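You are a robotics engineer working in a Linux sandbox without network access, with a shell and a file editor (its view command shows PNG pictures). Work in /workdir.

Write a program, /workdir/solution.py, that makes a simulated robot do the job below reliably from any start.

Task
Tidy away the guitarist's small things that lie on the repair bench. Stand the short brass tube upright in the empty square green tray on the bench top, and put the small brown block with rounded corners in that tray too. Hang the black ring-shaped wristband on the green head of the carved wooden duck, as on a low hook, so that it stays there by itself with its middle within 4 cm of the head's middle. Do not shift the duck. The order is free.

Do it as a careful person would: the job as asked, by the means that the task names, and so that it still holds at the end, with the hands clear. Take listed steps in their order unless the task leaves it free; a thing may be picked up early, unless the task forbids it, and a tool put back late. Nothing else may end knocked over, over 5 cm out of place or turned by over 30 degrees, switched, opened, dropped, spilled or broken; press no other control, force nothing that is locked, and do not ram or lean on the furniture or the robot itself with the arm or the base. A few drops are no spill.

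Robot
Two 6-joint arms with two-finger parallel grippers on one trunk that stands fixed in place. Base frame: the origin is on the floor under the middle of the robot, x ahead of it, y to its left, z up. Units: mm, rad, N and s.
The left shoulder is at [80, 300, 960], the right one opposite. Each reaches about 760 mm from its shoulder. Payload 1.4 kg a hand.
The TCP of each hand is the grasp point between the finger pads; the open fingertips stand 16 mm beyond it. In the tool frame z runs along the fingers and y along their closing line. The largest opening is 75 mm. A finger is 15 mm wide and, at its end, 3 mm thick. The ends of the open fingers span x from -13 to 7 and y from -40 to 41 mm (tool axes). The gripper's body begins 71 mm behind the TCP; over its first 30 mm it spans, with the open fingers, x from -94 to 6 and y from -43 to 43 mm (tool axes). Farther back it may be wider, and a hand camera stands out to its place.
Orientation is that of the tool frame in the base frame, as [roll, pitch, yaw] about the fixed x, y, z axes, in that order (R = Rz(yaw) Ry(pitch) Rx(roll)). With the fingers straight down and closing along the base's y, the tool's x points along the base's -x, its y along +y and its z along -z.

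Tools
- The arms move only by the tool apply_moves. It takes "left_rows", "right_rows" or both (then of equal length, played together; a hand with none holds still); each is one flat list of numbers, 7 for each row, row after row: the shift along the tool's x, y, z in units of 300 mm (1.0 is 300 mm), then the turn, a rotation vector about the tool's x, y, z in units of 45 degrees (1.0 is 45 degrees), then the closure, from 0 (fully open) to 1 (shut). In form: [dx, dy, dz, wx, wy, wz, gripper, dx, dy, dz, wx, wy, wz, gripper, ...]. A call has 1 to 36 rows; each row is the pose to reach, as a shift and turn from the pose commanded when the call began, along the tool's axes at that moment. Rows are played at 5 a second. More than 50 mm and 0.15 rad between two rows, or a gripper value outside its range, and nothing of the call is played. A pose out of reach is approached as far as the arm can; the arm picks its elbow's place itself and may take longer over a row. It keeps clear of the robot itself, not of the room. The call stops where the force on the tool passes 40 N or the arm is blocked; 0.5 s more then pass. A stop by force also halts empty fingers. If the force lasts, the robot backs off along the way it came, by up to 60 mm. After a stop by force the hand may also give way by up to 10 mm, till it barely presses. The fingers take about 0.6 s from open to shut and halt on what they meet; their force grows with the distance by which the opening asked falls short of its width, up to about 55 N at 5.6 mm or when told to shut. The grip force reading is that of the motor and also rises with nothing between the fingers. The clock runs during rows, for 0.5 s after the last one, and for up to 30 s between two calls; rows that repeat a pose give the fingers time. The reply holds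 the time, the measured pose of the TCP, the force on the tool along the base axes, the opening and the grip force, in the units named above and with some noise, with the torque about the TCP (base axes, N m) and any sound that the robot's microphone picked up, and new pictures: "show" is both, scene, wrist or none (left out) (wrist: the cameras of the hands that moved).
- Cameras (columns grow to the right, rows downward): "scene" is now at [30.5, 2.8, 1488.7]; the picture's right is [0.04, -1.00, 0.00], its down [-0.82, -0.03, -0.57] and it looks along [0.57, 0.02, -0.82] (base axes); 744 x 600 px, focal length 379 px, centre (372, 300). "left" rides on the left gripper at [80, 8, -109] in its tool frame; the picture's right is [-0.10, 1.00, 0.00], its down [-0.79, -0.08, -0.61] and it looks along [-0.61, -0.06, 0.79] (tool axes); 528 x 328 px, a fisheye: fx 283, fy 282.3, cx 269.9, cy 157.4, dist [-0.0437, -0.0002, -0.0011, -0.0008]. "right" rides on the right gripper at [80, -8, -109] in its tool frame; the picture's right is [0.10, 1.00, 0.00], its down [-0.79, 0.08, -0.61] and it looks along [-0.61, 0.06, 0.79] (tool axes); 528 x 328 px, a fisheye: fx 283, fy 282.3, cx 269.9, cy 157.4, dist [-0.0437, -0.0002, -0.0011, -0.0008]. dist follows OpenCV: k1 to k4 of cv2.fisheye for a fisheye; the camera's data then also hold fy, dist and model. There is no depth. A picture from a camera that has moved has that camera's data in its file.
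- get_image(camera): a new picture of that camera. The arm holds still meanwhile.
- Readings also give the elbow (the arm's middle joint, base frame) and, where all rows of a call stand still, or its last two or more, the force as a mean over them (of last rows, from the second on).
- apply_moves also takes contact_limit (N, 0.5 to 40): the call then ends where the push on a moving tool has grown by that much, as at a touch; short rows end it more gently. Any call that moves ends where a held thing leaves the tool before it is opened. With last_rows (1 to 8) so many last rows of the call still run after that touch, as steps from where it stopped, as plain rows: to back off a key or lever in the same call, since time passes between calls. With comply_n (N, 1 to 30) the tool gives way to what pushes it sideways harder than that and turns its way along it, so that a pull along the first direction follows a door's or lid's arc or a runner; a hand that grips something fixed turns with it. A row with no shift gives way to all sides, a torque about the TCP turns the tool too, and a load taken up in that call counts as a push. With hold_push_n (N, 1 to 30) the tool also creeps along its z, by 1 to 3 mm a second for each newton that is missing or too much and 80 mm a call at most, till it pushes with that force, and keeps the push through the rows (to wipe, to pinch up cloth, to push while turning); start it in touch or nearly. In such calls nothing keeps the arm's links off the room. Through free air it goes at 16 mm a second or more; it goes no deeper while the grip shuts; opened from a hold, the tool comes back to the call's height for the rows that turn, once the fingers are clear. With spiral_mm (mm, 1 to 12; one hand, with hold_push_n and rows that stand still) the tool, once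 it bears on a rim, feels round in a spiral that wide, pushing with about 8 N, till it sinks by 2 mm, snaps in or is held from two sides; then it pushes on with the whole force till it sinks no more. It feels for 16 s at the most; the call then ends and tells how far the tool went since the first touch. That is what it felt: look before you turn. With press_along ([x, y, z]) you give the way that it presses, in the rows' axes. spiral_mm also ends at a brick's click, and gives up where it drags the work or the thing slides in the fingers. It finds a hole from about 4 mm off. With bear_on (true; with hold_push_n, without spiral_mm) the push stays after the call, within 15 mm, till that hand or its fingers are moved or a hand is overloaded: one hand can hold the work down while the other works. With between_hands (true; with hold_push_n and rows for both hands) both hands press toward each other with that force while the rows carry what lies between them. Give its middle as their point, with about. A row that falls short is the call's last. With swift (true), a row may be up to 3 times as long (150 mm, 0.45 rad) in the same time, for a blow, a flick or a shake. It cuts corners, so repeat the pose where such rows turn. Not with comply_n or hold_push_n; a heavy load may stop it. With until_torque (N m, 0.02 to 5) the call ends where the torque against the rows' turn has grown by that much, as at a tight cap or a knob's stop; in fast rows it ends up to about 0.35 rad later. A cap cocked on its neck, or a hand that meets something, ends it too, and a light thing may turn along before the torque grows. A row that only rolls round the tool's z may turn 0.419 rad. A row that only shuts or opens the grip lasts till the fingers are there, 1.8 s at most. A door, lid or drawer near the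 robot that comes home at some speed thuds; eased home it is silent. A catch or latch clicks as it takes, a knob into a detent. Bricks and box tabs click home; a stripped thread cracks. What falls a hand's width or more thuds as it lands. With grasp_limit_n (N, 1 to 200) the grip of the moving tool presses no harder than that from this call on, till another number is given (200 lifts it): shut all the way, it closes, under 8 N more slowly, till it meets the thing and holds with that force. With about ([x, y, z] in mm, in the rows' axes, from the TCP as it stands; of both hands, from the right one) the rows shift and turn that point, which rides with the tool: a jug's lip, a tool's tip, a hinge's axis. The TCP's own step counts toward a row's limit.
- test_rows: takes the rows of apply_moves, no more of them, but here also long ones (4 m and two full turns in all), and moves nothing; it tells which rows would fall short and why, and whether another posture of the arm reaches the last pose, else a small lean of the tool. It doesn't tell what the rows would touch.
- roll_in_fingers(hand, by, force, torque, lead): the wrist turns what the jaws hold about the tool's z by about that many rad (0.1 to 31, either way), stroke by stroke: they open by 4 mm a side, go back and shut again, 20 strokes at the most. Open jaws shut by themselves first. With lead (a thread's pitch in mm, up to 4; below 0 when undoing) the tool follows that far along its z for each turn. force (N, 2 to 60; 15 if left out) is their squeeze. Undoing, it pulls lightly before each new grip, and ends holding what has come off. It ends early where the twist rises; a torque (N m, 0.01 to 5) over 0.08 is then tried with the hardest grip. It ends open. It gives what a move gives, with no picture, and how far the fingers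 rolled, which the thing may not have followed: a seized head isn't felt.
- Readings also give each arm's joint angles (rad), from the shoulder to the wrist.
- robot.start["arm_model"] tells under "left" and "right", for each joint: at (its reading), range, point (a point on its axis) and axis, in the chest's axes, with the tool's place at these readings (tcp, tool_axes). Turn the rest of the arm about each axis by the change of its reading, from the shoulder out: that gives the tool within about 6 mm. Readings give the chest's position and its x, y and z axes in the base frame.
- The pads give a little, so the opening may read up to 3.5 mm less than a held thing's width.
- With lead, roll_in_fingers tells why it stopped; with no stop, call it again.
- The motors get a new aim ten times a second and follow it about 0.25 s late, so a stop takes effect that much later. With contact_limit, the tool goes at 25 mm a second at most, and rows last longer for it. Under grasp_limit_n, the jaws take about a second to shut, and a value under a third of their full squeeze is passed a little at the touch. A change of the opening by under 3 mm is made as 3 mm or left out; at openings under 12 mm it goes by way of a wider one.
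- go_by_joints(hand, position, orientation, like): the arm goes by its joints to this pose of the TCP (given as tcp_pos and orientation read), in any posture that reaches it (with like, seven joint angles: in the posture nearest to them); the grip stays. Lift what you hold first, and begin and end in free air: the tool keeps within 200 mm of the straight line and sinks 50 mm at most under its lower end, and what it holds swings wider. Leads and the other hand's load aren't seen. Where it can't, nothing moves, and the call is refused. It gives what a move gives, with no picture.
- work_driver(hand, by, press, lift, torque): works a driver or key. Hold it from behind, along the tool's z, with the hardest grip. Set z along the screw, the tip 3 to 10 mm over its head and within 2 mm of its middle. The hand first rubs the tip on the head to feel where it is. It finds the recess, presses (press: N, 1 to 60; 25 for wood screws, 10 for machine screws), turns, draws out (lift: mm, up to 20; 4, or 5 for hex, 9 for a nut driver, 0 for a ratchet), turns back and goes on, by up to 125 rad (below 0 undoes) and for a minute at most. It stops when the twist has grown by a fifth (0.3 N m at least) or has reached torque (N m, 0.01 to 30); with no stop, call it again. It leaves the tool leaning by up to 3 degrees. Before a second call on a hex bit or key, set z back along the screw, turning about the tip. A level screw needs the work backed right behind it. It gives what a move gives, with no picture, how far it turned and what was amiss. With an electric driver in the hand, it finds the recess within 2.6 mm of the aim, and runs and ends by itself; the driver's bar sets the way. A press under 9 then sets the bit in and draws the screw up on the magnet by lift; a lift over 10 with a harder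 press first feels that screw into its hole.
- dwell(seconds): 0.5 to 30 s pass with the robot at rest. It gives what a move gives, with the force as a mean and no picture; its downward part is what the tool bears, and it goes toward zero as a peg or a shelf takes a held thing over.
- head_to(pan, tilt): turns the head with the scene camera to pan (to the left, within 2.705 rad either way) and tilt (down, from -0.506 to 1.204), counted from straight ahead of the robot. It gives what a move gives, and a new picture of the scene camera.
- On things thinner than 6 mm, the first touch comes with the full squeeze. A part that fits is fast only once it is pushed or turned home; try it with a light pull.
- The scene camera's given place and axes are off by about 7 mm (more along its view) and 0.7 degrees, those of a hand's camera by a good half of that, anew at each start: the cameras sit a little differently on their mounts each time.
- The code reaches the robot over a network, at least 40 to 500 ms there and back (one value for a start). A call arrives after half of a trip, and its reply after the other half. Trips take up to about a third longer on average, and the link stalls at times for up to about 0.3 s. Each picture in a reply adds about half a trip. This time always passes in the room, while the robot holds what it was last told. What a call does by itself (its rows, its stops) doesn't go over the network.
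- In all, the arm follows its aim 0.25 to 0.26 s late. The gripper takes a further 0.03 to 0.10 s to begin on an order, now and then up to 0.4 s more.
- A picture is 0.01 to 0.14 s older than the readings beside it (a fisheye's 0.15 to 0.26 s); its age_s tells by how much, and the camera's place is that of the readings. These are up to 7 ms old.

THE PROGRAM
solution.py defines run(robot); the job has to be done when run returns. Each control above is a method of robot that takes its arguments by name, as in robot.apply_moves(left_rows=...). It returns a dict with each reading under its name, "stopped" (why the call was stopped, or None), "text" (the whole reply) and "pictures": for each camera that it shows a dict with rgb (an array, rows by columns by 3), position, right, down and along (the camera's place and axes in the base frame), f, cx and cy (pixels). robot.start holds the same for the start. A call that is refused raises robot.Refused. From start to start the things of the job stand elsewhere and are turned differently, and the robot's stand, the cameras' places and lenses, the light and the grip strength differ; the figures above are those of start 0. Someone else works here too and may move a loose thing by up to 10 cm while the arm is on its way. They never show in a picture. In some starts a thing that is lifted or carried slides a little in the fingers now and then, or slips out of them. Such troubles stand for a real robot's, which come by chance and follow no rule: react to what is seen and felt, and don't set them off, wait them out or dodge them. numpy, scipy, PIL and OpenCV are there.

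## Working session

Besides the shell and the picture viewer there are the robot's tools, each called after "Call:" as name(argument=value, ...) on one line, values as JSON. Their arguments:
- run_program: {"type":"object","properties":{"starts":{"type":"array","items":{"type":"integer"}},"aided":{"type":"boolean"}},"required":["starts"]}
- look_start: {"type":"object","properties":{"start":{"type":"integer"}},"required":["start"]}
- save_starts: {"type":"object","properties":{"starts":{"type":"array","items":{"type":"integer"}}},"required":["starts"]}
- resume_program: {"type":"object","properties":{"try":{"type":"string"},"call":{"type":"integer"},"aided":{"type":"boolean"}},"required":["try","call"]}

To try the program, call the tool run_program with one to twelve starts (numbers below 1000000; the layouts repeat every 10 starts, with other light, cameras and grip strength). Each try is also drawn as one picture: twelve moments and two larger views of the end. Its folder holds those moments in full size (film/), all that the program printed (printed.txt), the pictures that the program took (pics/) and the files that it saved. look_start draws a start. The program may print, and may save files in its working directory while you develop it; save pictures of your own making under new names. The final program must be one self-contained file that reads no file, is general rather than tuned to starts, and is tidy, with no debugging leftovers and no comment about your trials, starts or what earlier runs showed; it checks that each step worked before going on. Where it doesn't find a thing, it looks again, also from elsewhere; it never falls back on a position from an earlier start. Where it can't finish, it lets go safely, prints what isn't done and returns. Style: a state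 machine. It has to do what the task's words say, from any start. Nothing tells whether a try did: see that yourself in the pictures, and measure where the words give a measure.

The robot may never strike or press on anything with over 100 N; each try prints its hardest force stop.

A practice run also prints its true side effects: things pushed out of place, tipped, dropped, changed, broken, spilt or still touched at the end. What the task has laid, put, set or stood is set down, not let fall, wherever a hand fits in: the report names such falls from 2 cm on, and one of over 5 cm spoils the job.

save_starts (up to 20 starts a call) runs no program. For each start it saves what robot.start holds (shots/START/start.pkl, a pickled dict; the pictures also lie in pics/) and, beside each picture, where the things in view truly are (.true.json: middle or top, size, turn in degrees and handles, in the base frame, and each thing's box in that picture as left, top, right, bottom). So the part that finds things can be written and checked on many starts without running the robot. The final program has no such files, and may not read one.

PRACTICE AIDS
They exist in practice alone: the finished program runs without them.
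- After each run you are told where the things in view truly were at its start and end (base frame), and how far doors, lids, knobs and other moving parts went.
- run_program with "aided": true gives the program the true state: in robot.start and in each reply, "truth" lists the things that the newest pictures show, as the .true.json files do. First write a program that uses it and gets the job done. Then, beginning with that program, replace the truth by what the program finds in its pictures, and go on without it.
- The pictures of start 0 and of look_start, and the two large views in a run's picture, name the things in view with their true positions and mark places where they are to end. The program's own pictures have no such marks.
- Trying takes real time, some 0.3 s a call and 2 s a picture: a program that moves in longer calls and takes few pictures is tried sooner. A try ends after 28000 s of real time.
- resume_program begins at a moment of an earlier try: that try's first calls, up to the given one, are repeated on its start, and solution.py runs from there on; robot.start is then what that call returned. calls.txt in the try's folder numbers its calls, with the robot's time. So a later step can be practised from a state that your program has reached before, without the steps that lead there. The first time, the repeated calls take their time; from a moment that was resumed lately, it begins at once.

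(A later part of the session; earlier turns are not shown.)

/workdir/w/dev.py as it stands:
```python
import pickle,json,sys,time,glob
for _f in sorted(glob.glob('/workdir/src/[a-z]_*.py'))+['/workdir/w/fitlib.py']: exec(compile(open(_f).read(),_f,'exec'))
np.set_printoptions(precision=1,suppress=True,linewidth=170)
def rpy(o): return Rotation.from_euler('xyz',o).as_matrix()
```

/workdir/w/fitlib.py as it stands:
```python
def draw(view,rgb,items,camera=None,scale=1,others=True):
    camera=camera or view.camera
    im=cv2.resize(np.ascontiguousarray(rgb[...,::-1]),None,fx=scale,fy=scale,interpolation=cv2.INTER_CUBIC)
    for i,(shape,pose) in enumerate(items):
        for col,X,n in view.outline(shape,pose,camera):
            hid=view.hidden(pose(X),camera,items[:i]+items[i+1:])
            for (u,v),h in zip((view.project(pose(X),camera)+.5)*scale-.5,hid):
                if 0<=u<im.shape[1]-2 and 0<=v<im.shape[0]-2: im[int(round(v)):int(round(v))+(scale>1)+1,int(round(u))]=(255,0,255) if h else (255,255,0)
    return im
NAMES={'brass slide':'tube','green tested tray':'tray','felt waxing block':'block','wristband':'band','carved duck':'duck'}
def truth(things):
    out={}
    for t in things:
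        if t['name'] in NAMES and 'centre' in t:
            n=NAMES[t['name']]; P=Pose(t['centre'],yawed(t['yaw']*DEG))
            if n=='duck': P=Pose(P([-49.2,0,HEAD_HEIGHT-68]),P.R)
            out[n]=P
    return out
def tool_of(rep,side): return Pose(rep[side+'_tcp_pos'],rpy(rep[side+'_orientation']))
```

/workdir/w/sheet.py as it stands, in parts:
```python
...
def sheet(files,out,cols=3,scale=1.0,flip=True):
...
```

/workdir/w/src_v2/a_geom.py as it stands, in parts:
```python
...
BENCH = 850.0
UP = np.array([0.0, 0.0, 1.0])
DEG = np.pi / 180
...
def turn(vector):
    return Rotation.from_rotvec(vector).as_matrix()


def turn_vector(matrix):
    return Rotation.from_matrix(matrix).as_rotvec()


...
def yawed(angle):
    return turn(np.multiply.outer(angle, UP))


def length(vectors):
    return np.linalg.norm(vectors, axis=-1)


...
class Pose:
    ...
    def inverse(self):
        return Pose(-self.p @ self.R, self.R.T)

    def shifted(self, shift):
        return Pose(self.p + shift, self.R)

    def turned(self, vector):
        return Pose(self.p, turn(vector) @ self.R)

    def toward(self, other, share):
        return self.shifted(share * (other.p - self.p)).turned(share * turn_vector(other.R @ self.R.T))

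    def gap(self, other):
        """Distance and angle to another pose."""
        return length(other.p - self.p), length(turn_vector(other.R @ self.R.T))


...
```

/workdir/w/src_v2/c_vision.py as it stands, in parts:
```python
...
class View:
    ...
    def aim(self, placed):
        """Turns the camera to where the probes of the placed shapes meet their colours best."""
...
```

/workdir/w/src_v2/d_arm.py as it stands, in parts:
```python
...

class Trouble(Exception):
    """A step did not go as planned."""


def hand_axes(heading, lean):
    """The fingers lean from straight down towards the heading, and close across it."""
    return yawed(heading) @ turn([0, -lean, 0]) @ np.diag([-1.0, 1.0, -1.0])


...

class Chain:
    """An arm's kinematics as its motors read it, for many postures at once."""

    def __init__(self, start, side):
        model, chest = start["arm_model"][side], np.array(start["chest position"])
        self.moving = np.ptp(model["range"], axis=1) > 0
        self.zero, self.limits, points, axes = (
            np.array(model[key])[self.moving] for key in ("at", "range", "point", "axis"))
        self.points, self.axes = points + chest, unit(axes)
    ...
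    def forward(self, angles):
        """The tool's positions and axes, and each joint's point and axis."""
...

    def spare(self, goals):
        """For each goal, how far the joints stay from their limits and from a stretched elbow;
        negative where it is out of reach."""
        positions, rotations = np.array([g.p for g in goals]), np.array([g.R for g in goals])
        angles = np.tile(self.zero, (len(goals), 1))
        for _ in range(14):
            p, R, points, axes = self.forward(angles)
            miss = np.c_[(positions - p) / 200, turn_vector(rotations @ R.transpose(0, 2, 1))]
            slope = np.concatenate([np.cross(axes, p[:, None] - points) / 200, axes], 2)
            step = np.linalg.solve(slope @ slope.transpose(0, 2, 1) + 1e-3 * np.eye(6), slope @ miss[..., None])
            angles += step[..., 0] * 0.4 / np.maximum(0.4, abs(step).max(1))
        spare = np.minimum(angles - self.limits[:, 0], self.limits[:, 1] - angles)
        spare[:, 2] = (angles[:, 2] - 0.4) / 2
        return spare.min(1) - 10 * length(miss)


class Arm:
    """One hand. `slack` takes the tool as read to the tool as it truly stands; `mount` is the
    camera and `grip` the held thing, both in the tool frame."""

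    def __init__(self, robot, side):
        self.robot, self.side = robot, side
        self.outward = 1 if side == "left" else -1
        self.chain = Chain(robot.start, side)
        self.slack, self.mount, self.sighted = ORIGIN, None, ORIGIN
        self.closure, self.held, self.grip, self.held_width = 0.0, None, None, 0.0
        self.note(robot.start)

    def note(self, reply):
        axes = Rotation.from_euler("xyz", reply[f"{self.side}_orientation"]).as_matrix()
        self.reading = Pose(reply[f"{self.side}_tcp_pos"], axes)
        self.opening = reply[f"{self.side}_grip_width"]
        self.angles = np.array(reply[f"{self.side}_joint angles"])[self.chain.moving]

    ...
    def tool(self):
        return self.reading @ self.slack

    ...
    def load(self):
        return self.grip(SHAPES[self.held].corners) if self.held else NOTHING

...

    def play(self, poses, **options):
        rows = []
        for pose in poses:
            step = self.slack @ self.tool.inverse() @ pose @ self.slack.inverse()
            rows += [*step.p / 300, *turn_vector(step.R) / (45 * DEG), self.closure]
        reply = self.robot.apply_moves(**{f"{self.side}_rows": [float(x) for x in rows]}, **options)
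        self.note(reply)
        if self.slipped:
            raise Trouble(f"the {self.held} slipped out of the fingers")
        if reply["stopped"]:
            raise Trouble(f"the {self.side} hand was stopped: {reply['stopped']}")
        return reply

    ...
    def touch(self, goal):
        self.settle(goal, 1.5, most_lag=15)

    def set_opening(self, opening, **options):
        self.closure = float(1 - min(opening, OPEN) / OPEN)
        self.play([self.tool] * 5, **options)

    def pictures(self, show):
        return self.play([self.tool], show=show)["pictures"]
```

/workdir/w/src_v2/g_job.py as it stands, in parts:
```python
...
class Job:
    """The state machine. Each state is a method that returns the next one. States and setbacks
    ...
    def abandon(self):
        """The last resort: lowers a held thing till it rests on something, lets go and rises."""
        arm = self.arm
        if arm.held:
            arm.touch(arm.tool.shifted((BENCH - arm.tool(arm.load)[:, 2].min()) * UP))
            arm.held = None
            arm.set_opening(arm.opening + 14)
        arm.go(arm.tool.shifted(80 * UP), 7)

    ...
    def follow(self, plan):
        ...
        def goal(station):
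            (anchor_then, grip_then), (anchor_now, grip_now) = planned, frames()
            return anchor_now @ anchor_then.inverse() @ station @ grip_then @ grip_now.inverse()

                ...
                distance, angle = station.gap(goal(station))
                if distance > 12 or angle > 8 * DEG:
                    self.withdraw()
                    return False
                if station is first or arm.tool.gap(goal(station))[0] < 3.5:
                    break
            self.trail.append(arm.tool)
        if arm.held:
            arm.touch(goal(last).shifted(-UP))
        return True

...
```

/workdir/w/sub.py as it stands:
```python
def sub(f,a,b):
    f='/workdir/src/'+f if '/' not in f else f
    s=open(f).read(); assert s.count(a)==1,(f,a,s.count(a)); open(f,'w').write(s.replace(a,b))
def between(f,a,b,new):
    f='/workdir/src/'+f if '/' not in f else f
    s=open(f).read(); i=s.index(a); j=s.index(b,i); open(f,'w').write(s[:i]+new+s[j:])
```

Call:
run_program(starts=[30,32], aided=true)

```text
start 30: the program ran to its end; ended at 652 s after 415 calls; force stops 0; side effects: none; picture: runs/016_start30/film.png
truly, at the start (base frame, mm): brass slide middle [654.0, -57.0, 880.0], turned -162.0 degrees; green tested tray top [620.0, -270.0, 853.0], turned 0.0 degrees; felt waxing block middle [452.0, -204.0, 865.0], turned 136.0 degrees; wristband middle [580.0, -40.0, 857.0], turned 0.0 degrees; carved duck middle [563.0, 150.0, 918.0], turned 0.0 degrees; green tested tray middle [620.0, -270.0, 875.0], turned 0.0 degrees; red instrument lead plug middle [710.0, 298.0, 857.0], turned 0.0 degrees; guitar lead far plug middle [555.0, 578.0, 857.0], turned -1.0 degrees; rechargeable battery middle [734.0, -236.0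, 859.0], turned 99.0 degrees; fuzz pedal foot button middle [748.0, -350.0, 897.0], slid to -0.0 (shut 0.0, open 3.0); red instrument lead far plug middle [750.0, 288.0, 857.0], turned 0.0 degrees; rechargeable battery middle [734.0, -188.0, 859.0], turned 94.0 degrees; nine volt battery middle [734.0, -140.0, 859.0], turned 89.0 degrees; red instrument lead middle [730.0, 124.0, 854.0]; blue instrument lead plug middle [785.0, 298.0, 857.0], turned 0.0 degrees; fuzz pedal middle [790.0, -350.0, 870.0], turned -90.0 degrees
truly, at the end (base frame, mm): brass slide middle [654.0, -57.0, 880.0], turned -162.0 degrees; green tested tray top [620.0, -270.0, 853.0], turned 0.0 degrees; felt waxing block middle [452.0, -204.0, 865.0], turned 136.0 degrees; wristband middle [580.0, -40.0, 857.0], turned 0.0 degrees; carved duck middle [563.0, 150.0, 918.0], turned 0.0 degrees; guitar lead far plug middle [555.0, 578.0, 857.0], turned -1.0 degrees; green tested tray middle [620.0, -270.0, 875.0], turned 0.0 degrees; red instrument lead plug middle [710.0, 298.0, 857.0], turned 0.0 degrees; fuzz pedal foot button middle [748.0, -350.0, 897.0], slid to -0.0 (shut 0.0, open 3.0)
truly, parts that move: fuzz pedal foot button slides from 0 (shut) to 3 (open) mm: -0 at the start, -0 to -0 on the way, -0 at the end; fuzz pedal level knob turns from 0 (shut) to 270 (open) degrees: 135 at the start, 135 to 135 on the way, 135 at the end; fuzz pedal fuzz knob turns from 0 (shut) to 270 (open) degrees: 135 at the start, 135 to 135 on the way, 135 at the end; label printer print button slides from 0 (shut) to 3 (open) mm: -0 at the start, -0 to -0 on the way, -0 at the end; fume extractor power switch turns from 0 (shut) to 50 (open) degrees: -0 at the start, -0 to -0 on the way, -0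 at the end; soldering station power switch turns from 0 (shut) to 50 (open) degrees: -0 at the start, -0 to -0 on the way, -0 at the end

start 32: the program ran to its end; ended at 601 s after 415 calls; force stops 0; side effects: none; picture: runs/016_start32/film.png
truly, at the start (base frame, mm): brass slide middle [654.0, -26.0, 880.0], turned -165.0 degrees; green tested tray top [620.0, -220.0, 853.0], turned 0.0 degrees; felt waxing block middle [444.0, -71.0, 865.0], turned 57.0 degrees; wristband middle [580.0, 10.0, 857.0], turned 0.0 degrees; carved duck middle [563.0, 200.0, 918.0], turned 0.0 degrees; green tested tray middle [620.0, -220.0, 875.0], turned 0.0 degrees; red instrument lead plug middle [710.0, 348.0, 857.0], turned 0.0 degrees; fuzz pedal foot button middle [748.0, -300.0, 897.0], slid to -0.0 (shut 0.0, open 3.0); red instrument lead far plug middle [750.0, 338.0, 857.0], turned 0.0 degrees; rechargeable battery middle [734.0, -186.0, 859.0], turned 99.0 degrees; red instrument lead middle [730.0, 174.0, 854.0]; guitar lead far plug middle [555.0, 628.0, 857.0], turned -1.0 degrees; rechargeable battery middle [734.0, -138.0, 859.0], turned 94.0 degrees; blue instrument lead plug middle [785.0, 348.0, 857.0], turned 0.0 degrees; fuzz pedal middle [790.0, -300.0, 870.0], turned -90.0 degrees; nine volt battery middle [734.0, -90.0, 859.0], turned 89.0 degrees
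truly, at the end (base frame, mm): brass slide middle [654.0, -26.0, 880.0], turned -165.0 degrees; green tested tray top [620.0, -220.0, 853.0], turned 0.0 degrees; felt waxing block middle [444.0, -71.0, 865.0], turned 57.0 degrees; wristband middle [580.0, 10.0, 857.0], turned 0.0 degrees; carved duck middle [563.0, 200.0, 918.0], turned 0.0 degrees; guitar lead far plug middle [555.0, 628.0, 857.0], turned -1.0 degrees; green tested tray middle [620.0, -220.0, 875.0], turned 0.0 degrees; red instrument lead plug middle [710.0, 348.0, 857.0], turned 0.0 degrees; fuzz pedal foot button middle [748.0, -300.0, 897.0], slid to -0.0 (shut 0.0, open 3.0); red instrument lead far plug middle [750.0, 338.0, 857.0], turned 0.0 degrees
truly, parts that move: fuzz pedal foot button slides from 0 (shut) to 3 (open) mm: -0 at the start, -0 to -0 on the way, -0 at the end; fuzz pedal level knob turns from 0 (shut) to 270 (open) degrees: 135 at the start, 135 to 135 on the way, 135 at the end; fuzz pedal fuzz knob turns from 0 (shut) to 270 (open) degrees: 135 at the start, 135 to 135 on the way, 135 at the end; label printer print button slides from 0 (shut) to 3 (open) mm: -0 at the start, -0 to -0 on the way, -0 at the end; label printer cover turns from 0 (shut) to 95 (open) degrees: -0 at the start, -0 to -0 on the way, -0 at the end; fume extractor power switch turns from 0 (shut) to 50 (open) degrees: -0 at the start, -0 to -0 on the way, -0 at the end; fume extractor rotor turns from 0 (shut) to 360 (open) degrees: -0 at the start, -0 to -0 on the way, -0 at the end
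```

```bash
cd /workdir && cat > w/lagdata.py <<'E'
exec(open('/workdir/w/dev.py').read())
def ik(ch,goal,q):
    q=np.array(q,float)[None]
    for _ in range(12):
        p,R,pts,ax=ch.forward(q); miss=np.c_[(goal.p-p)/200,turn_vector(goal.R@R.transpose(0,2,1))]
        J=np.concatenate([np.cross(ax,p[:,None]-pts)/200,ax],2)
        q=q+np.linalg.solve(J@J.transpose(0,2,1)+1e-6*np.eye(6),J@miss[...,None])[...,0]
    return q[0]
def series(path,side):
    start,REC=pickle.load(open(path,'rb')); ch=Chain(start,side); o=1 if side=='left' else -1
    M=tool_of(start,side); C=M; q=ik(ch,M,ch.zero); out=[]
    for tag,kw,rep in REC:
        if side+'_rows' not in kw: continue
        r=np.reshape(kw[side+'_rows'],(-1,7)); C=C@Pose(r[-1,:3]*300,turn(r[-1,3:6]*45*DEG)); M=tool_of(rep,side)
        if rep['stopped']: C=M
        q=ik(ch,M,np.array(rep[side+'_joint angles'])[ch.moving]); hold=sum(np.allclose(x[:6],r[-1,:6]) for x in r)
        out.append(dict(tag=tag,C=C,M=M,q=q,c=ik(ch,C,q),n=len(r)-hold+1,hold=hold-1,F=rep[side+'_ft_force']))
    return ch,out
E
cat > w/b2.py <<'E'
exec(open('/workdir/w/lagdata.py').read())
from PIL import Image,ImageDraw
W,H=250,200; im=Image.new('RGB',(W*6,H*6),'white'); dr=ImageDraw.Draw(im); r=0
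for st,side in ((30,'right'),(32,'left')):
  ch,S=series(f'/workdir/runs/016_start{st}/calls.pkl',side)
  for tag in ('420','560','610'):
    I=[i for i,s in enumerate(S) if s['tag']==tag]; lag=np.array([S[i]['c']-S[i]['q'] for i in I])*1e3; dq=np.array([S[i]['q']-S[i-1]['q'] for i in I])*1e3
    print(st,side,tag,'mid',(lag.max(0)+lag.min(0))/2,'range',np.ptp(lag,axis=0),'q',S[I[0]]['q'],'cart',np.mean([S[i]['C'].p-S[i]['M'].p for i in I],0))
    for j in range(6):
        ox,oy=j*W+W/2,r*H+H/2; dr.rectangle([j*W,r*H,j*W+W,r*H+H],outline='grey'); dr.line([ox,r*H,ox,r*H+H],fill='#ccc')
        m=(lag[:,j].max()+lag[:,j].min())/2
        for g in (-20,-10,0,10,20): dr.line([j*W,oy-4*g,j*W+W,oy-4*g],fill='#ddd')
        for k,i in enumerate(I):
            x,y=ox+np.clip(2*dq[k,j],-120,120),oy-4*(lag[k,j]-m); dr.ellipse([x-2,y-2,x+2,y+2],fill={1:'red',2:'red',3:'green',6:'blue'}.get(S[i]['n'],'orange'))
    r+=1
im.save('/workdir/w/sheet.png')
E
python3 w/b2.py
```

```text
30 right 420 mid [-0.9 -0.7 -3.6 -1.5 -0.8  0.3] range [14.6 42.3 43.3 37.6 25.8 18.2] q [-0.4  0.3  1.8  0.5  1.6 -0. ] cart [ 0.2 -0.2  1. ]
30 right 560 mid [-1.9 -1.1 -2.  -0.9  1.  -0.2] range [16.2 45.8 51.2 40.3 19.8 18.6] q [-0.3  0.7  1.2  0.5  1.6  0. ] cart [ 0.4  0.1 -0.1]
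30 right 610 mid [ 0.6 -0.2  0.3 -1.8  0.2  1.2] range [12.9 47.1 39.9 33.  20.7 15.7] q [-0.4  0.8  1.1  0.4  1.6 -0. ] cart [ 0.2 -0.1  1. ]
32 left 420 mid [ 1.4 -1.1 -0.  -0.6  0.4  1.1] range [13.7 37.6 37.2 27.7 19.2 18.6] q [-0.3  0.2  1.7  0.6  1.7  0.1] cart [ 0.8 -0.   0.2]
32 left 560 mid [-0.   0.6 -2.6 -0.6  0.4 -2.2] range [13.9 42.9 38.2 36.7 23.2 18.8] q [-0.3  0.7  1.2  0.5  1.6  0. ] cart [ 0.6 -0.1 -0.6]
32 left 610 mid [-0.3 -2.4 -0.4 -2.9  0.7  1.3] range [12.6 41.9 41.5 39.6 23.6 18.9] q [-0.4  0.8  1.1  0.5  1.5 -0. ] cart [0.5 0.3 2.1]
```

View /workdir/w/sheet.png

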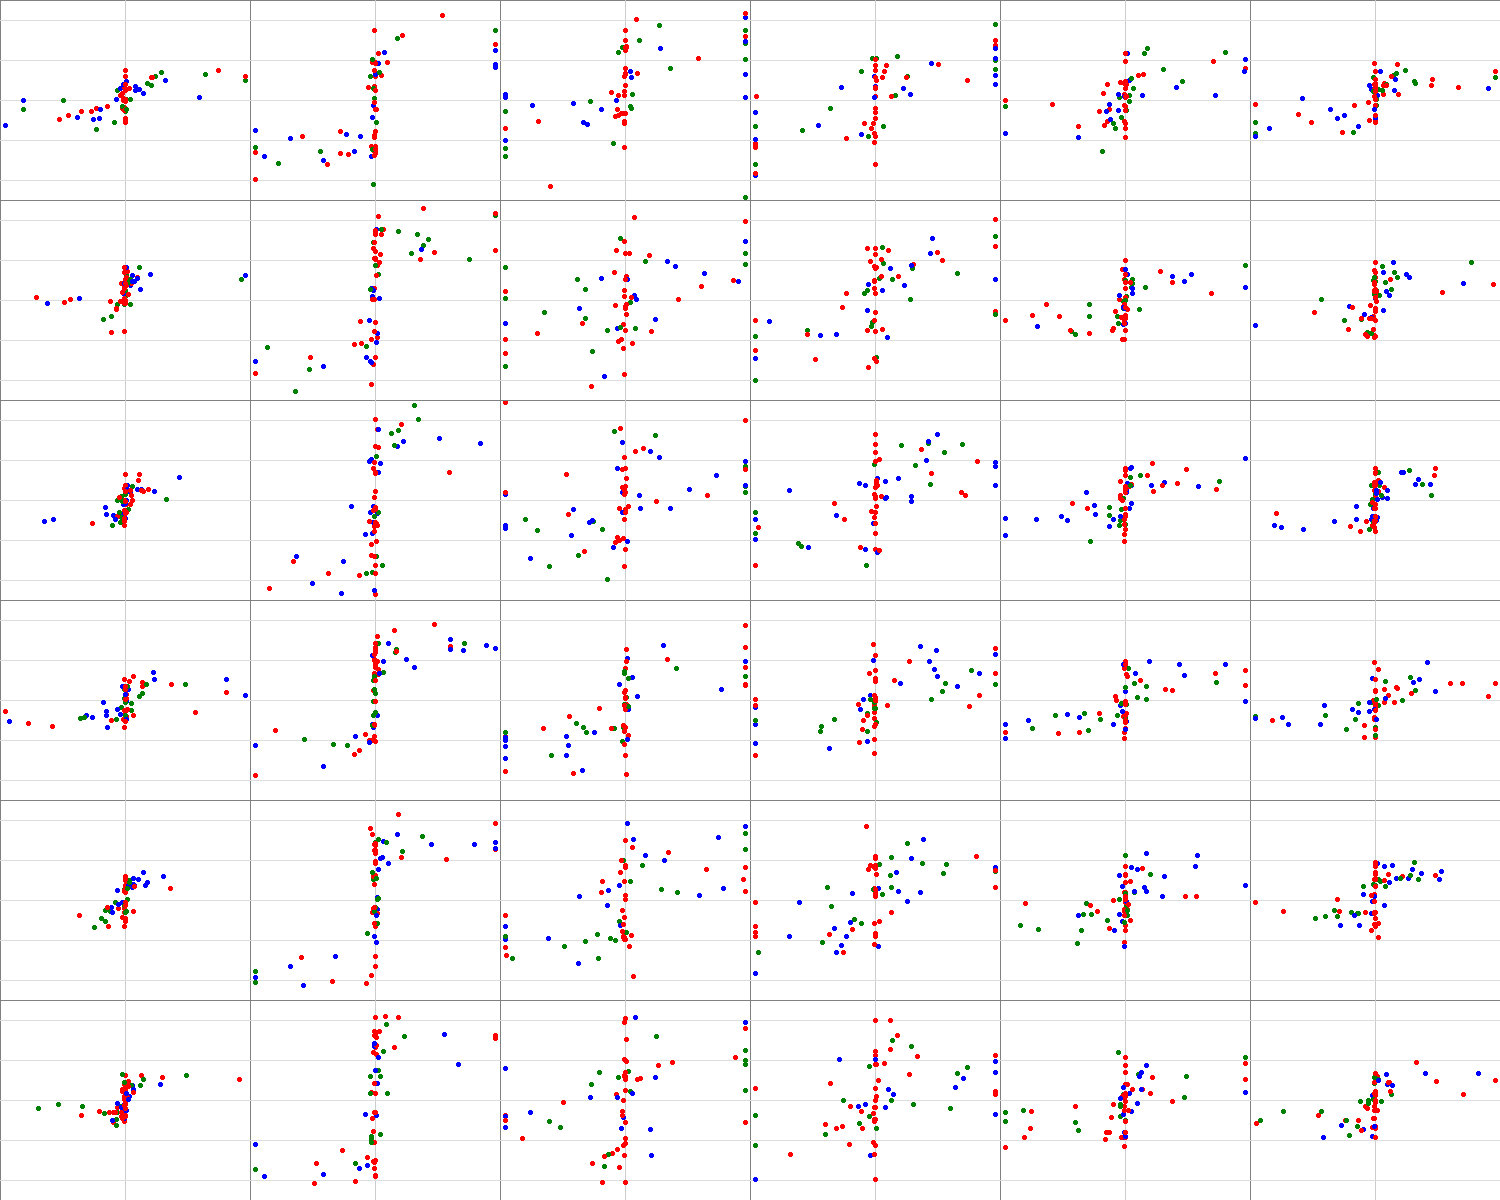

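```bash
cd /workdir && cat > w/b3.py <<'E'
exec(open('/workdir/w/lagdata.py').read())
from scipy.optimize import least_squares
ALL=[]
def resid(d,ch,q0,c,q1):
    pred=np.clip(q0,c-d/1e3,c+d/1e3); p,R,_,_=ch.forward(pred); p1,R1,_,_=ch.forward(q1)
    return p-p1,turn_vector(R@R1.transpose(0,2,1))
for st in (30,32):
 for side in ('right','left'):
  ch,S=series(f'/workdir/runs/016_start{st}/calls.pkl',side)
  for tag in ('420','560','610'):
    I=[i for i,s in enumerate(S) if s['tag']==tag and length(s['C'].p-S[i-1]['C'].p)>0]
    q0,c,q1,c0=(np.array([S[i+k][key] for i in I]) for k,key in ((-1,'q'),(0,'c'),(0,'q'),(-1,'c')))
    f=lambda d:np.concatenate([x.ravel()*w for x,w in zip(resid(d,ch,q0,c,q1),(1,200))])
    d=least_squares(f,[3.5,15,8,8,5,5],loss='soft_l1').x
    e,a=resid(d,ch,q0,c,q1); e0,_=resid(np.zeros(6),ch,q0,q0+c-c0,q1); eg,_=resid(np.array([3,14.5,8,7,5,4.5]),ch,q0,c,q1)
    print(st,side[0],tag,'d',d,'err',np.percentile(length(e),[50,90,100]),'generic',np.percentile(length(eg),[50,90,100]),'rel',np.percentile(length(e0),[50,90,100]),'ang',np.percentile(length(a)/DEG,[50,100]),'xyz',e.std(0))
    ALL+=[(length(x),S[i]['n'],S[i]['hold'],length(S[i]['M'].p-S[i-1]['M'].p)) for x,i in zip(e,I)]
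A=np.array(ALL)
for n in (1,3,6):
  for h in (1,3):
    print(n,h,[np.percentile(A[(A[:,1]==n)&(A[:,2]==h)&(A[:,3]>lo)&(A[:,3]<=hi),0],[50,90]) for lo,hi in ((0,4),(4,12),(12,99))])
E
python3 w/b3.py
```

```text
30 r 420 d [ 3.2 12.   7.5  6.9  4.4  4.5] err [1.2 2.2 3.6] generic [1.4 2.5 4. ] rel [3.  5.8 9.5] ang [0.3 0.7] xyz [0.8 0.6 1. ]
30 r 560 d [ 3.  14.   5.7  5.4  4.8  5.3] err [1.5 3.4 7. ] generic [1.4 3.3 6.8] rel [ 2.9 10.7 15.6] ang [0.2 0.8] xyz [0.9 0.8 1.7]
30 r 610 d [ 3.6 16.4  6.7  6.3  5.1  5.4] err [1.7 3.5 9.7] generic [ 1.6  4.  10.1] rel [ 3.3  9.1 18.4] ang [0.3 0.9] xyz [0.8 0.8 2.1]
30 l 420 d [ 2.8 10.1  7.7  5.8  5.1  3.8] err [1.6 2.8 3.9] generic [1.8 3.4 4.6] rel [ 2.8  7.7 12.3] ang [0.3 0.7] xyz [0.9 0.7 1.2]
30 l 560 d [ 3.9 11.7  5.1  3.9  5.4  4.8] err [1.6 3.4 6.8] generic [1.8 3.6 7.2] rel [ 2.9  8.7 19.7] ang [0.3 1. ] xyz [0.9 0.7 2. ]
30 l 610 d [ 3.3 18.   9.3  5.7  5.9  4.2] err [2.4 4.2 7.1] generic [2.3 5.  8. ] rel [ 4.1 14.4 20. ] ang [0.3 0.9] xyz [0.9 0.9 2.5]
32 r 420 d [ 2.7 11.6  9.   7.2  4.9  4.1] err [1.3 2.4 5.1] generic [1.3 3.1 6.1] rel [2.6 6.4 8.9] ang [0.2 0.8] xyz [0.9 0.5 1.1]
32 r 560 d [ 2.9 14.2  7.4  5.1  5.3  5.4] err [1.9 3.  3.4] generic [1.8 2.9 3.4] rel [ 3.1 11.3 16.9] ang [0.3 0.7] xyz [0.7 0.7 1.1]
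32 r 610 d [ 3.3 17.   9.   7.1  6.7  4.4] err [2.2 3.6 4.5] generic [2.  3.9 5.3] rel [ 2.7  9.4 12.8] ang [0.3 0.7] xyz [0.8 0.5 1.8]
32 l 420 d [ 3.4 11.5  8.8  5.6  4.9  4.2] err [1.1 2.  2.7] generic [1.4 2.7 3.7] rel [ 3.3  6.2 13.2] ang [0.2 0.5] xyz [0.6 0.7 0.8]
32 l 560 d [ 4.1 14.   6.9  5.3  5.7  5.2] err [1.8 2.8 5.2] generic [1.9 3.1 5.1] rel [ 3.1  9.5 17.5] ang [0.3 0.7] xyz [0.7 0.8 1.5]
32 l 610 d [ 3.7 18.   8.   5.7  5.4  5.5] err [2.  3.6 5. ] generic [2.4 3.7 6.3] rel [ 4.5 14.  16.6] ang [0.3 0.8] xyz [0.8 0.8 1.8]
1 1 [array([1.5, 3.3]), array([1.6, 3. ]), array([2. , 4.2])]
1 3 [array([1.3, 2.4]), array([2.4, 3.1]), array([2.4, 4.6])]
3 1 [array([1.6, 3.3]), array([1.5, 3.1]), array([1.8, 3.1])]
3 3 [array([1. , 2.8]), array([1.9, 3.2]), array([1.7, 3. ])]
6 1 [array([1.7, 2.6]), array([1.7, 2.9]), array([1.8, 3.4])]
6 3 [array([1.3, 2.8]), array([1.5, 2.8]), array([1.6, 2.7])]
```

```bash
cd /workdir && grep -h "STOP" runs/01[0-3]*/log.txt runs/00*/log.txt 2>/dev/null | cut -c1-400 | sort | uniq | head; grep -rh "stopped in\|commanded pose" runs/*/printed.txt | cut -c1-400 | sort | uniq | head
```

```text
  318 STOP stopped in row 4 (left hand): the force on the tool passed its limit at 42 N (the readings are from after the stop); the commanded pose is now the measured one
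<run_path>.Trouble: the right hand was stopped: stopped in row 3 (right hand): the arm was blocked; the commanded pose is now the measured one
approach: the left hand was stopped: stopped in row 4 (left hand): the force on the tool passed its limit at 42 N (the readings are from after the stop); the commanded pose is now the measured one
```

```bash
cd /workdir && python3 - <<'E'
exec(open('/workdir/w/sub.py').read())
f='d_arm.py'
between(f,'    def spare(self, goals):\n        """For each','class Arm:','''    def solve(self, goals, start):
        """For each goal, the joint angles near the start that reach it, and how far they miss."""
        positions, rotations = np.array([g.p for g in goals]), np.array([g.R for g in goals])
        angles = np.tile(start, (len(goals), 1))
        for _ in range(14):
            p, R, points, axes = self.forward(angles)
            miss = np.c_[(positions - p) / 200, turn_vector(rotations @ R.transpose(0, 2, 1))]
            slope = np.concatenate([np.cross(axes, p[:, None] - points) / 200, axes], 2)
            step = np.linalg.solve(slope @ slope.transpose(0, 2, 1) + 1e-3 * np.eye(6), slope @ miss[..., None])
            angles += step[..., 0] * 0.4 / np.maximum(0.4, abs(step).max(1))
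        return angles, length(miss)

    def spare(self, goals):
        """For each goal, how far the joints stay from their limits and from a stretched elbow;
        negative where it is out of reach."""
        angles, miss = self.solve(goals, self.zero)
        spare = np.minimum(angles - self.limits[:, 0], self.limits[:, 1] - angles)
        spare[:, 2] = (angles[:, 2] - 0.4) / 2
        return spare.min(1) - 10 * miss

    def aims(self, aim, path, start):
        """Friction holds each joint back behind its aim, so the aims for a path lead it by that
        much, the way that each joint turns. A joint that sticks keeps up to three times the lead."""
        aimed, *postures = self.solve([aim] + path, start)[0]
        lead = np.clip(aimed - postures[0], -3 * BACKLASH, 3 * BACKLASH)
        low, high, aims = np.minimum(lead, -BACKLASH), np.maximum(lead, BACKLASH), []
        for before, posture in zip(postures, postures[1:]):
            lead = np.clip(lead + 10 * (posture - before), low, high)
            aims.append(np.clip(posture + lead, *self.limits.T))
        return list(map(Pose, *self.forward(np.array(aims))[:2]))


''')
sub(f,'''class Trouble(''','''BACKLASH = np.array([3.0, 13.5, 7.0, 5.5, 4.5, 4.5]) / 1000


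class Trouble(''')
sub(f,'''class Chain:''','''def line(start, goal, pace):
    """Poses from the start to the goal, at most `pace` mm apart and turning as gently."""
    distance, angle = start.gap(goal)
    count = int(max(distance, 250 * angle) / pace) + 1
    return [start.toward(goal, step / count) for step in range(count + 1)]


class Chain:''')
sub(f,'''        self.note(robot.start)
''','''        self.note(robot.start)
        self.aim = self.reading
''')
sub(f,'''    """One hand. `slack` takes the tool as read to the tool as it truly stands; `mount` is the
    camera and `grip` the held thing, both in the tool frame."""''','''    """One hand. `aim` is the tool as commanded, and `slack` takes the tool as read to the tool as
    it truly stands; `mount` is the camera and `grip` the held thing, both in the tool frame."""''')
between(f,'    def play(','    def set_opening(','''    def play(self, aims, **options):
        steps = [self.aim.inverse() @ aim for aim in aims]
        rows = [float(x) for step in steps for x in (*step.p / 300, *turn_vector(step.R) / (45 * DEG), self.closure)]
        reply = self.robot.apply_moves(**{f"{self.side}_rows": rows}, **options)
        self.note(reply)
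        self.aim = self.reading if reply["stopped"] else aims[-1]
        if self.slipped:
            raise Trouble(f"the {self.held} slipped out of the fingers")
        if reply["stopped"]:
            raise Trouble(f"the {self.side} hand was stopped: {reply['stopped']}")
        return reply

    def move(self, goal, pace=25.0):
        """Goes to the goal on a straight line, at `pace` mm a row."""
        path = [pose @ self.slack.inverse() for pose in line(self.tool, goal, pace)]
        aims = self.chain.aims(self.aim, path, self.angles)
        aims = [pose for pair in zip([self.aim] + aims, aims + aims[-1:]) for pose in line(*pair, 35)[1:]]
        for first in range(0, len(aims), 36):
            self.play(aims[first:first + 36])

    def settle(self, goal, tolerance):
        """Closes in on the goal till the readings agree. On the way it bears only lightly on what
        it touches."""
        for _ in range(4):
            distance, angle = self.tool.gap(goal)
            if distance > tolerance or angle > 0.01 * tolerance:
                self.move(goal, 4 * tolerance + 2)

    def go(self, goal, tolerance):
        self.settle(goal, tolerance)
        if self.tool.gap(goal)[0] > tolerance + 5:
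            raise Trouble(f"the {self.side} hand does not get to its place")

''')
sub(f,"self.play([self.tool] * 5, **options)","self.play([self.aim] * 5, **options)")
sub(f,"self.play([self.tool], show=show)","self.play([self.aim], show=show)")
sub('g_job.py',"arm.touch(goal(last).shifted(-UP))","arm.settle(goal(last).shifted(-UP), 1.5)")
sub('g_job.py',"arm.touch(arm.tool.shifted((BENCH - arm.tool(arm.load)[:, 2].min()) * UP))","arm.settle(arm.tool.shifted((BENCH - arm.tool(arm.load)[:, 2].min()) * UP), 1.5)")
E
cat > w/x5.py <<'E'
import pickle
REC=[]; OUT=[]
class Rec:
    def __init__(s,r): s._r=r; s.start=r.start; s.Refused=r.Refused
    def apply_moves(s,**kw):
        rep=s._r.apply_moves(**kw); REC.append((TAG[0],kw,{k:v for k,v in rep.items() if k not in('pictures','text','truth')})); return rep
TAG=['go']
def run(robot):
    job=Job(Rec(robot)); rng=np.random.default_rng(1)
    def go(arm,goal,tag,pace,tol):
        errs=[]
        for k in range(4):
            arm.move(goal,pace); errs.append((arm.tool.p-goal.p,arm.tool.gap(goal)[1]/DEG))
            if arm.tool.gap(goal)[0]<tol: break
        OUT.append((tag,pace,errs))
    try:
      for arm in job.arms:
        arm.move(arm.tool.shifted(100*UP))
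        for k in range(12):
            r,lean=((560,40),(420,32),(610,48))[k%3]; h=arm.outward*rng.uniform(15,25)*DEG; TAG[0]=f'{r}'; pace=(5,8,14,8)[k//3]
            goal=Pose((arm.chain.points[0]+r*yawed(h)[:,0])*[1,1,0]+900*UP,hand_axes(h+rng.normal(0,.3),lean*DEG))
            go(arm,goal.shifted(75*UP),'over',25,7)
            goal=goal.shifted(rng.normal(0,3,3)).turned(rng.normal(0,.02,3))
            go(arm,goal.shifted(12*UP),'down63',pace,1.5)
            goal=goal.shifted(rng.normal(0,2.5,3)*[1,1,.4]).turned(rng.normal(0,.005,3))
            if k%2: go(arm,goal.shifted(12*UP),'fix',pace,1.5)
            go(arm,goal,'down12',pace,1.5)
            go(arm,goal.shifted(30*UP),'up30',2*pace,4)
            go(arm,goal.shifted(75*UP),'up75',25,7)
        TAG[0]='go'; arm.move(Pose([330,arm.outward*400,1000],hand_axes(0,.4)))
    finally: pickle.dump(({k:v for k,v in robot.start.items() if k not in('pictures','truth')},REC),open('calls.pkl','wb')); pickle.dump(OUT,open('out.pkl','wb'))
E
w/mk.sh w/x5.py
cat > w/b4.py <<'E'
import pickle,glob,sys,numpy as np
np.set_printoptions(precision=1,suppress=True,linewidth=170)
O=sum((pickle.load(open(f,'rb')) for f in glob.glob(f'/workdir/runs/{sys.argv[1]}_*/out.pkl')),[])
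for k in sorted({o[:2] for o in O}):
    X=[o[2] for o in O if o[:2]==k]; e=np.array([x[0][0] for x in X]); n=np.linalg.norm(e,axis=1); f=[np.linalg.norm(x[-1][0]) for x in X]
    print(f'{str(k):16}',len(X),'first',np.percentile(n,[50,90,100]),'lat',np.linalg.norm(e[:,:2],axis=1).max().round(1),'z',e[:,2].mean().round(1),e[:,2].min().round(1),'ang',np.max([x[0][1] for x in X]).round(1),'iters',np.bincount([len(x) for x in X],minlength=5)[1:],'final max',np.max(f).round(1))
E
```

```text
(no output)
```

Call:
run_program(starts=[34,35], aided=true)

```text
start 34: the program ran to its end; ended at 380 s after 253 calls; force stops 0; side effects: none; picture: runs/017_start34/film.png
truly, at the start (base frame, mm): brass slide middle [572.0, -66.0, 880.0], turned -59.0 degrees; green tested tray top [620.0, -220.0, 853.0], turned 0.0 degrees; felt waxing block middle [454.0, -107.0, 865.0], turned -77.0 degrees; wristband middle [580.0, 10.0, 857.0], turned 0.0 degrees; carved duck middle [563.0, 200.0, 918.0], turned 0.0 degrees; green tested tray middle [620.0, -220.0, 875.0], turned 0.0 degrees; red instrument lead plug middle [710.0, 348.0, 857.0], turned 0.0 degrees; fuzz pedal foot button middle [748.0, -300.0, 897.0], slid to -0.0 (shut 0.0, open 3.0); red instrument lead far plug middle [750.0, 338.0, 857.0], turned 0.0 degrees; rechargeable battery middle [734.0, -186.0, 859.0], turned 99.0 degrees; red instrument lead middle [730.0, 174.0, 854.0]; guitar lead far plug middle [555.0, 628.0, 857.0], turned -1.0 degrees; rechargeable battery middle [734.0, -138.0, 859.0], turned 94.0 degrees; blue instrument lead plug middle [785.0, 348.0, 857.0], turned 0.0 degrees; fuzz pedal middle [790.0, -300.0, 870.0], turned -90.0 degrees; nine volt battery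 middle [734.0, -90.0, 859.0], turned 89.0 degrees
truly, at the end (base frame, mm): brass slide middle [572.0, -66.0, 880.0], turned -59.0 degrees; green tested tray top [620.0, -220.0, 853.0], turned 0.0 degrees; felt waxing block middle [454.0, -107.0, 865.0], turned -77.0 degrees; wristband middle [580.0, 10.0, 857.0], turned 0.0 degrees; carved duck middle [563.0, 200.0, 918.0], turned 0.0 degrees; guitar lead far plug middle [555.0, 628.0, 857.0], turned -1.0 degrees; green tested tray middle [620.0, -220.0, 875.0], turned 0.0 degrees; red instrument lead plug middle [710.0, 348.0, 857.0], turned 0.0 degrees; fuzz pedal foot button middle [748.0, -300.0, 897.0], slid to -0.0 (shut 0.0, open 3.0); red instrument lead far plug middle [750.0, 338.0, 857.0], turned 0.0 degrees
truly, parts that move: fuzz pedal foot button slides from 0 (shut) to 3 (open) mm: -0 at the start, -0 to -0 on the way, -0 at the end; fuzz pedal fuzz knob turns from 0 (shut) to 270 (open) degrees: 135 at the start, 135 to 135 on the way, 135 at the end; fuzz pedal level knob turns from 0 (shut) to 270 (open) degrees: 135 at the start, 135 to 135 on the way, 135 at the end; label printer print button slides from 0 (shut) to 3 (open) mm: -0 at the start, -0 to -0 on the way, -0 at the end; label printer cover turns from 0 (shut) to 95 (open) degrees: -0 at the start, -0 to -0 on the way, -0 at the end; fume extractor power switch turns from 0 (shut) to 50 (open) degrees: -0 at the start, -0 to -0 on the way, -0 at the end; fume extractor rotor turns from 0 (shut) to 360 (open) degrees: -0 at the start, -0 to -0 on the way, -0 at the end

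start 35: the program ran to its end; ended at 322 s after 233 calls; force stops 0; side effects: none; picture: runs/017_start35/film.png
truly, at the start (base frame, mm): brass slide middle [459.0, -4.0, 880.0], turned 153.0 degrees; green tested tray top [570.0, -220.0, 853.0], turned 0.0 degrees; felt waxing block middle [426.0, -170.0, 865.0], turned -98.0 degrees; wristband middle [530.0, 10.0, 857.0], turned 0.0 degrees; carved duck middle [513.0, 200.0, 918.0], turned 0.0 degrees; green tested tray middle [570.0, -220.0, 875.0], turned 0.0 degrees; red instrument lead plug middle [660.0, 348.0, 857.0], turned 0.0 degrees; fuzz pedal foot button middle [698.0, -300.0, 897.0], slid to -0.0 (shut 0.0, open 3.0); red instrument lead far plug middle [700.0, 338.0, 857.0], turned 0.0 degrees; rechargeable battery middle [684.0, -186.0, 859.0], turned 99.0 degrees; red instrument lead middle [680.0, 174.0, 854.0]; rechargeable battery middle [684.0, -138.0, 859.0], turned 94.0 degrees; blue instrument lead plug middle [735.0, 348.0, 857.0], turned 0.0 degrees; fuzz pedal middle [740.0, -300.0, 870.0], turned -90.0 degrees; guitar lead far plug middle [505.0, 628.0, 857.0], turned -1.0 degrees; nine volt battery middle [684.0, -90.0, 859.0], turned 89.0 degrees
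truly, at the end (base frame, mm): brass slide middle [459.0, -4.0, 880.0], turned 153.0 degrees; green tested tray top [570.0, -220.0, 853.0], turned 0.0 degrees; felt waxing block middle [426.0, -170.0, 865.0], turned -98.0 degrees; wristband middle [530.0, 10.0, 857.0], turned 0.0 degrees; carved duck middle [513.0, 200.0, 918.0], turned 0.0 degrees; guitar lead far plug middle [505.0, 628.0, 857.0], turned -1.0 degrees; green tested tray middle [570.0, -220.0, 875.0], turned 0.0 degrees; red instrument lead plug middle [660.0, 348.0, 857.0], turned 0.0 degrees; fuzz pedal foot button middle [698.0, -300.0, 897.0], slid to -0.0 (shut 0.0, open 3.0); red instrument lead far plug middle [700.0, 338.0, 857.0], turned 0.0 degrees; circuit board middle [710.0, 510.0, 861.0], turned -90.0 degrees; blue instrument lead plug middle [735.0, 348.0, 857.0], turned 0.0 degrees; red instrument lead middle [680.0, 174.0, 854.0]; rechargeable battery middle [684.0, -186.0, 859.0], turned 99.0 degrees; fuzz pedal level knob middle [752.0, -326.0, 899.0], turned to 135.0 degrees (shut 0.0, open 270.0); fuzz pedal middle [740.0, -300.0, 870.0], turned -90.0 degrees
truly, parts that move: fuzz pedal foot button slides from 0 (shut) to 3 (open) mm: -0 at the start, -0 to -0 on the way, -0 at the end; fuzz pedal fuzz knob turns from 0 (shut) to 270 (open) degrees: 135 at the start, 135 to 135 on the way, 135 at the end; fuzz pedal level knob turns from 0 (shut) to 270 (open) degrees: 135 at the start, 135 to 135 on the way, 135 at the end; label printer print button slides from 0 (shut) to 3 (open) mm: -0 at the start, -0 to -0 on the way, -0 at the end; label printer cover turns from 0 (shut) to 95 (open) degrees: -0 at the start, -0 to -0 on the way, -0 at the end; fume extractor power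 switch turns from 0 (shut) to 50 (open) degrees: -0 at the start, -0 to -0 on the way, -0 at the end; fume extractor rotor turns from 0 (shut) to 360 (open) degrees: -0 at the start, -0 to -0 on the way, -0 at the end
```

```bash
cd /workdir && python3 w/b4.py 017
```

```text
('down12', 5)    12 first [2.1 4.6 5.6] lat 2.4 z -1.7 -5.1 ang 1.0 iters [3 3 3 3] final max 1.5
('down12', 8)    24 first [1.9 3.2 4. ] lat 2.2 z -0.3 -3.2 ang 0.6 iters [ 6  2  6 10] final max 5.8
('down12', 14)   12 first [2.1 4.1 5.3] lat 2.7 z -1.6 -4.7 ang 1.0 iters [3 0 2 7] final max 6.7
('down63', 5)    12 first [ 1.6  3.4 11.3] lat 2.5 z -1.8 -11.1 ang 1.1 iters [5 1 2 4] final max 3.8
('down63', 8)    24 first [2.1 4.1 7.7] lat 5.0 z -1.4 -5.9 ang 1.2 iters [6 3 6 9] final max 4.0
('down63', 14)   12 first [2.3 4.  6.1] lat 3.0 z -2.1 -5.3 ang 1.1 iters [2 2 1 7] final max 4.5
('fix', 5)       4 first [1.7 2.3 2.4] lat 2.0 z -1.2 -1.7 ang 0.6 iters [1 2 1 0] final max 1.2
('fix', 8)       16 first [1.8 4.  5.8] lat 2.8 z -1.1 -5.6 ang 0.8 iters [6 2 4 4] final max 3.3
('fix', 14)      4 first [1.6 2.4 2.6] lat 1.8 z -0.7 -2.6 ang 0.2 iters [2 0 1 1] final max 3.0
('over', 25)     48 first [2.  3.5 8.4] lat 3.4 z -0.3 -8.1 ang 1.0 iters [47  1  0  0] final max 5.4
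('up30', 10)     12 first [2.  3.5 4.5] lat 1.8 z -1.3 -4.3 ang 0.4 iters [11  1  0  0] final max 3.5
('up30', 16)     24 first [2.2 4.8 5.7] lat 2.3 z -1.0 -5.6 ang 0.7 iters [20  2  2  0] final max 3.9
('up30', 28)     12 first [1.5 5.1 5.8] lat 2.3 z -0.6 -5.3 ang 0.7 iters [10  0  2  0] final max 2.4
('up75', 25)     48 first [1.9 3.  4.5] lat 2.9 z 0.8 -2.9 ang 0.7 iters [48  0  0  0] final max 4.5
```

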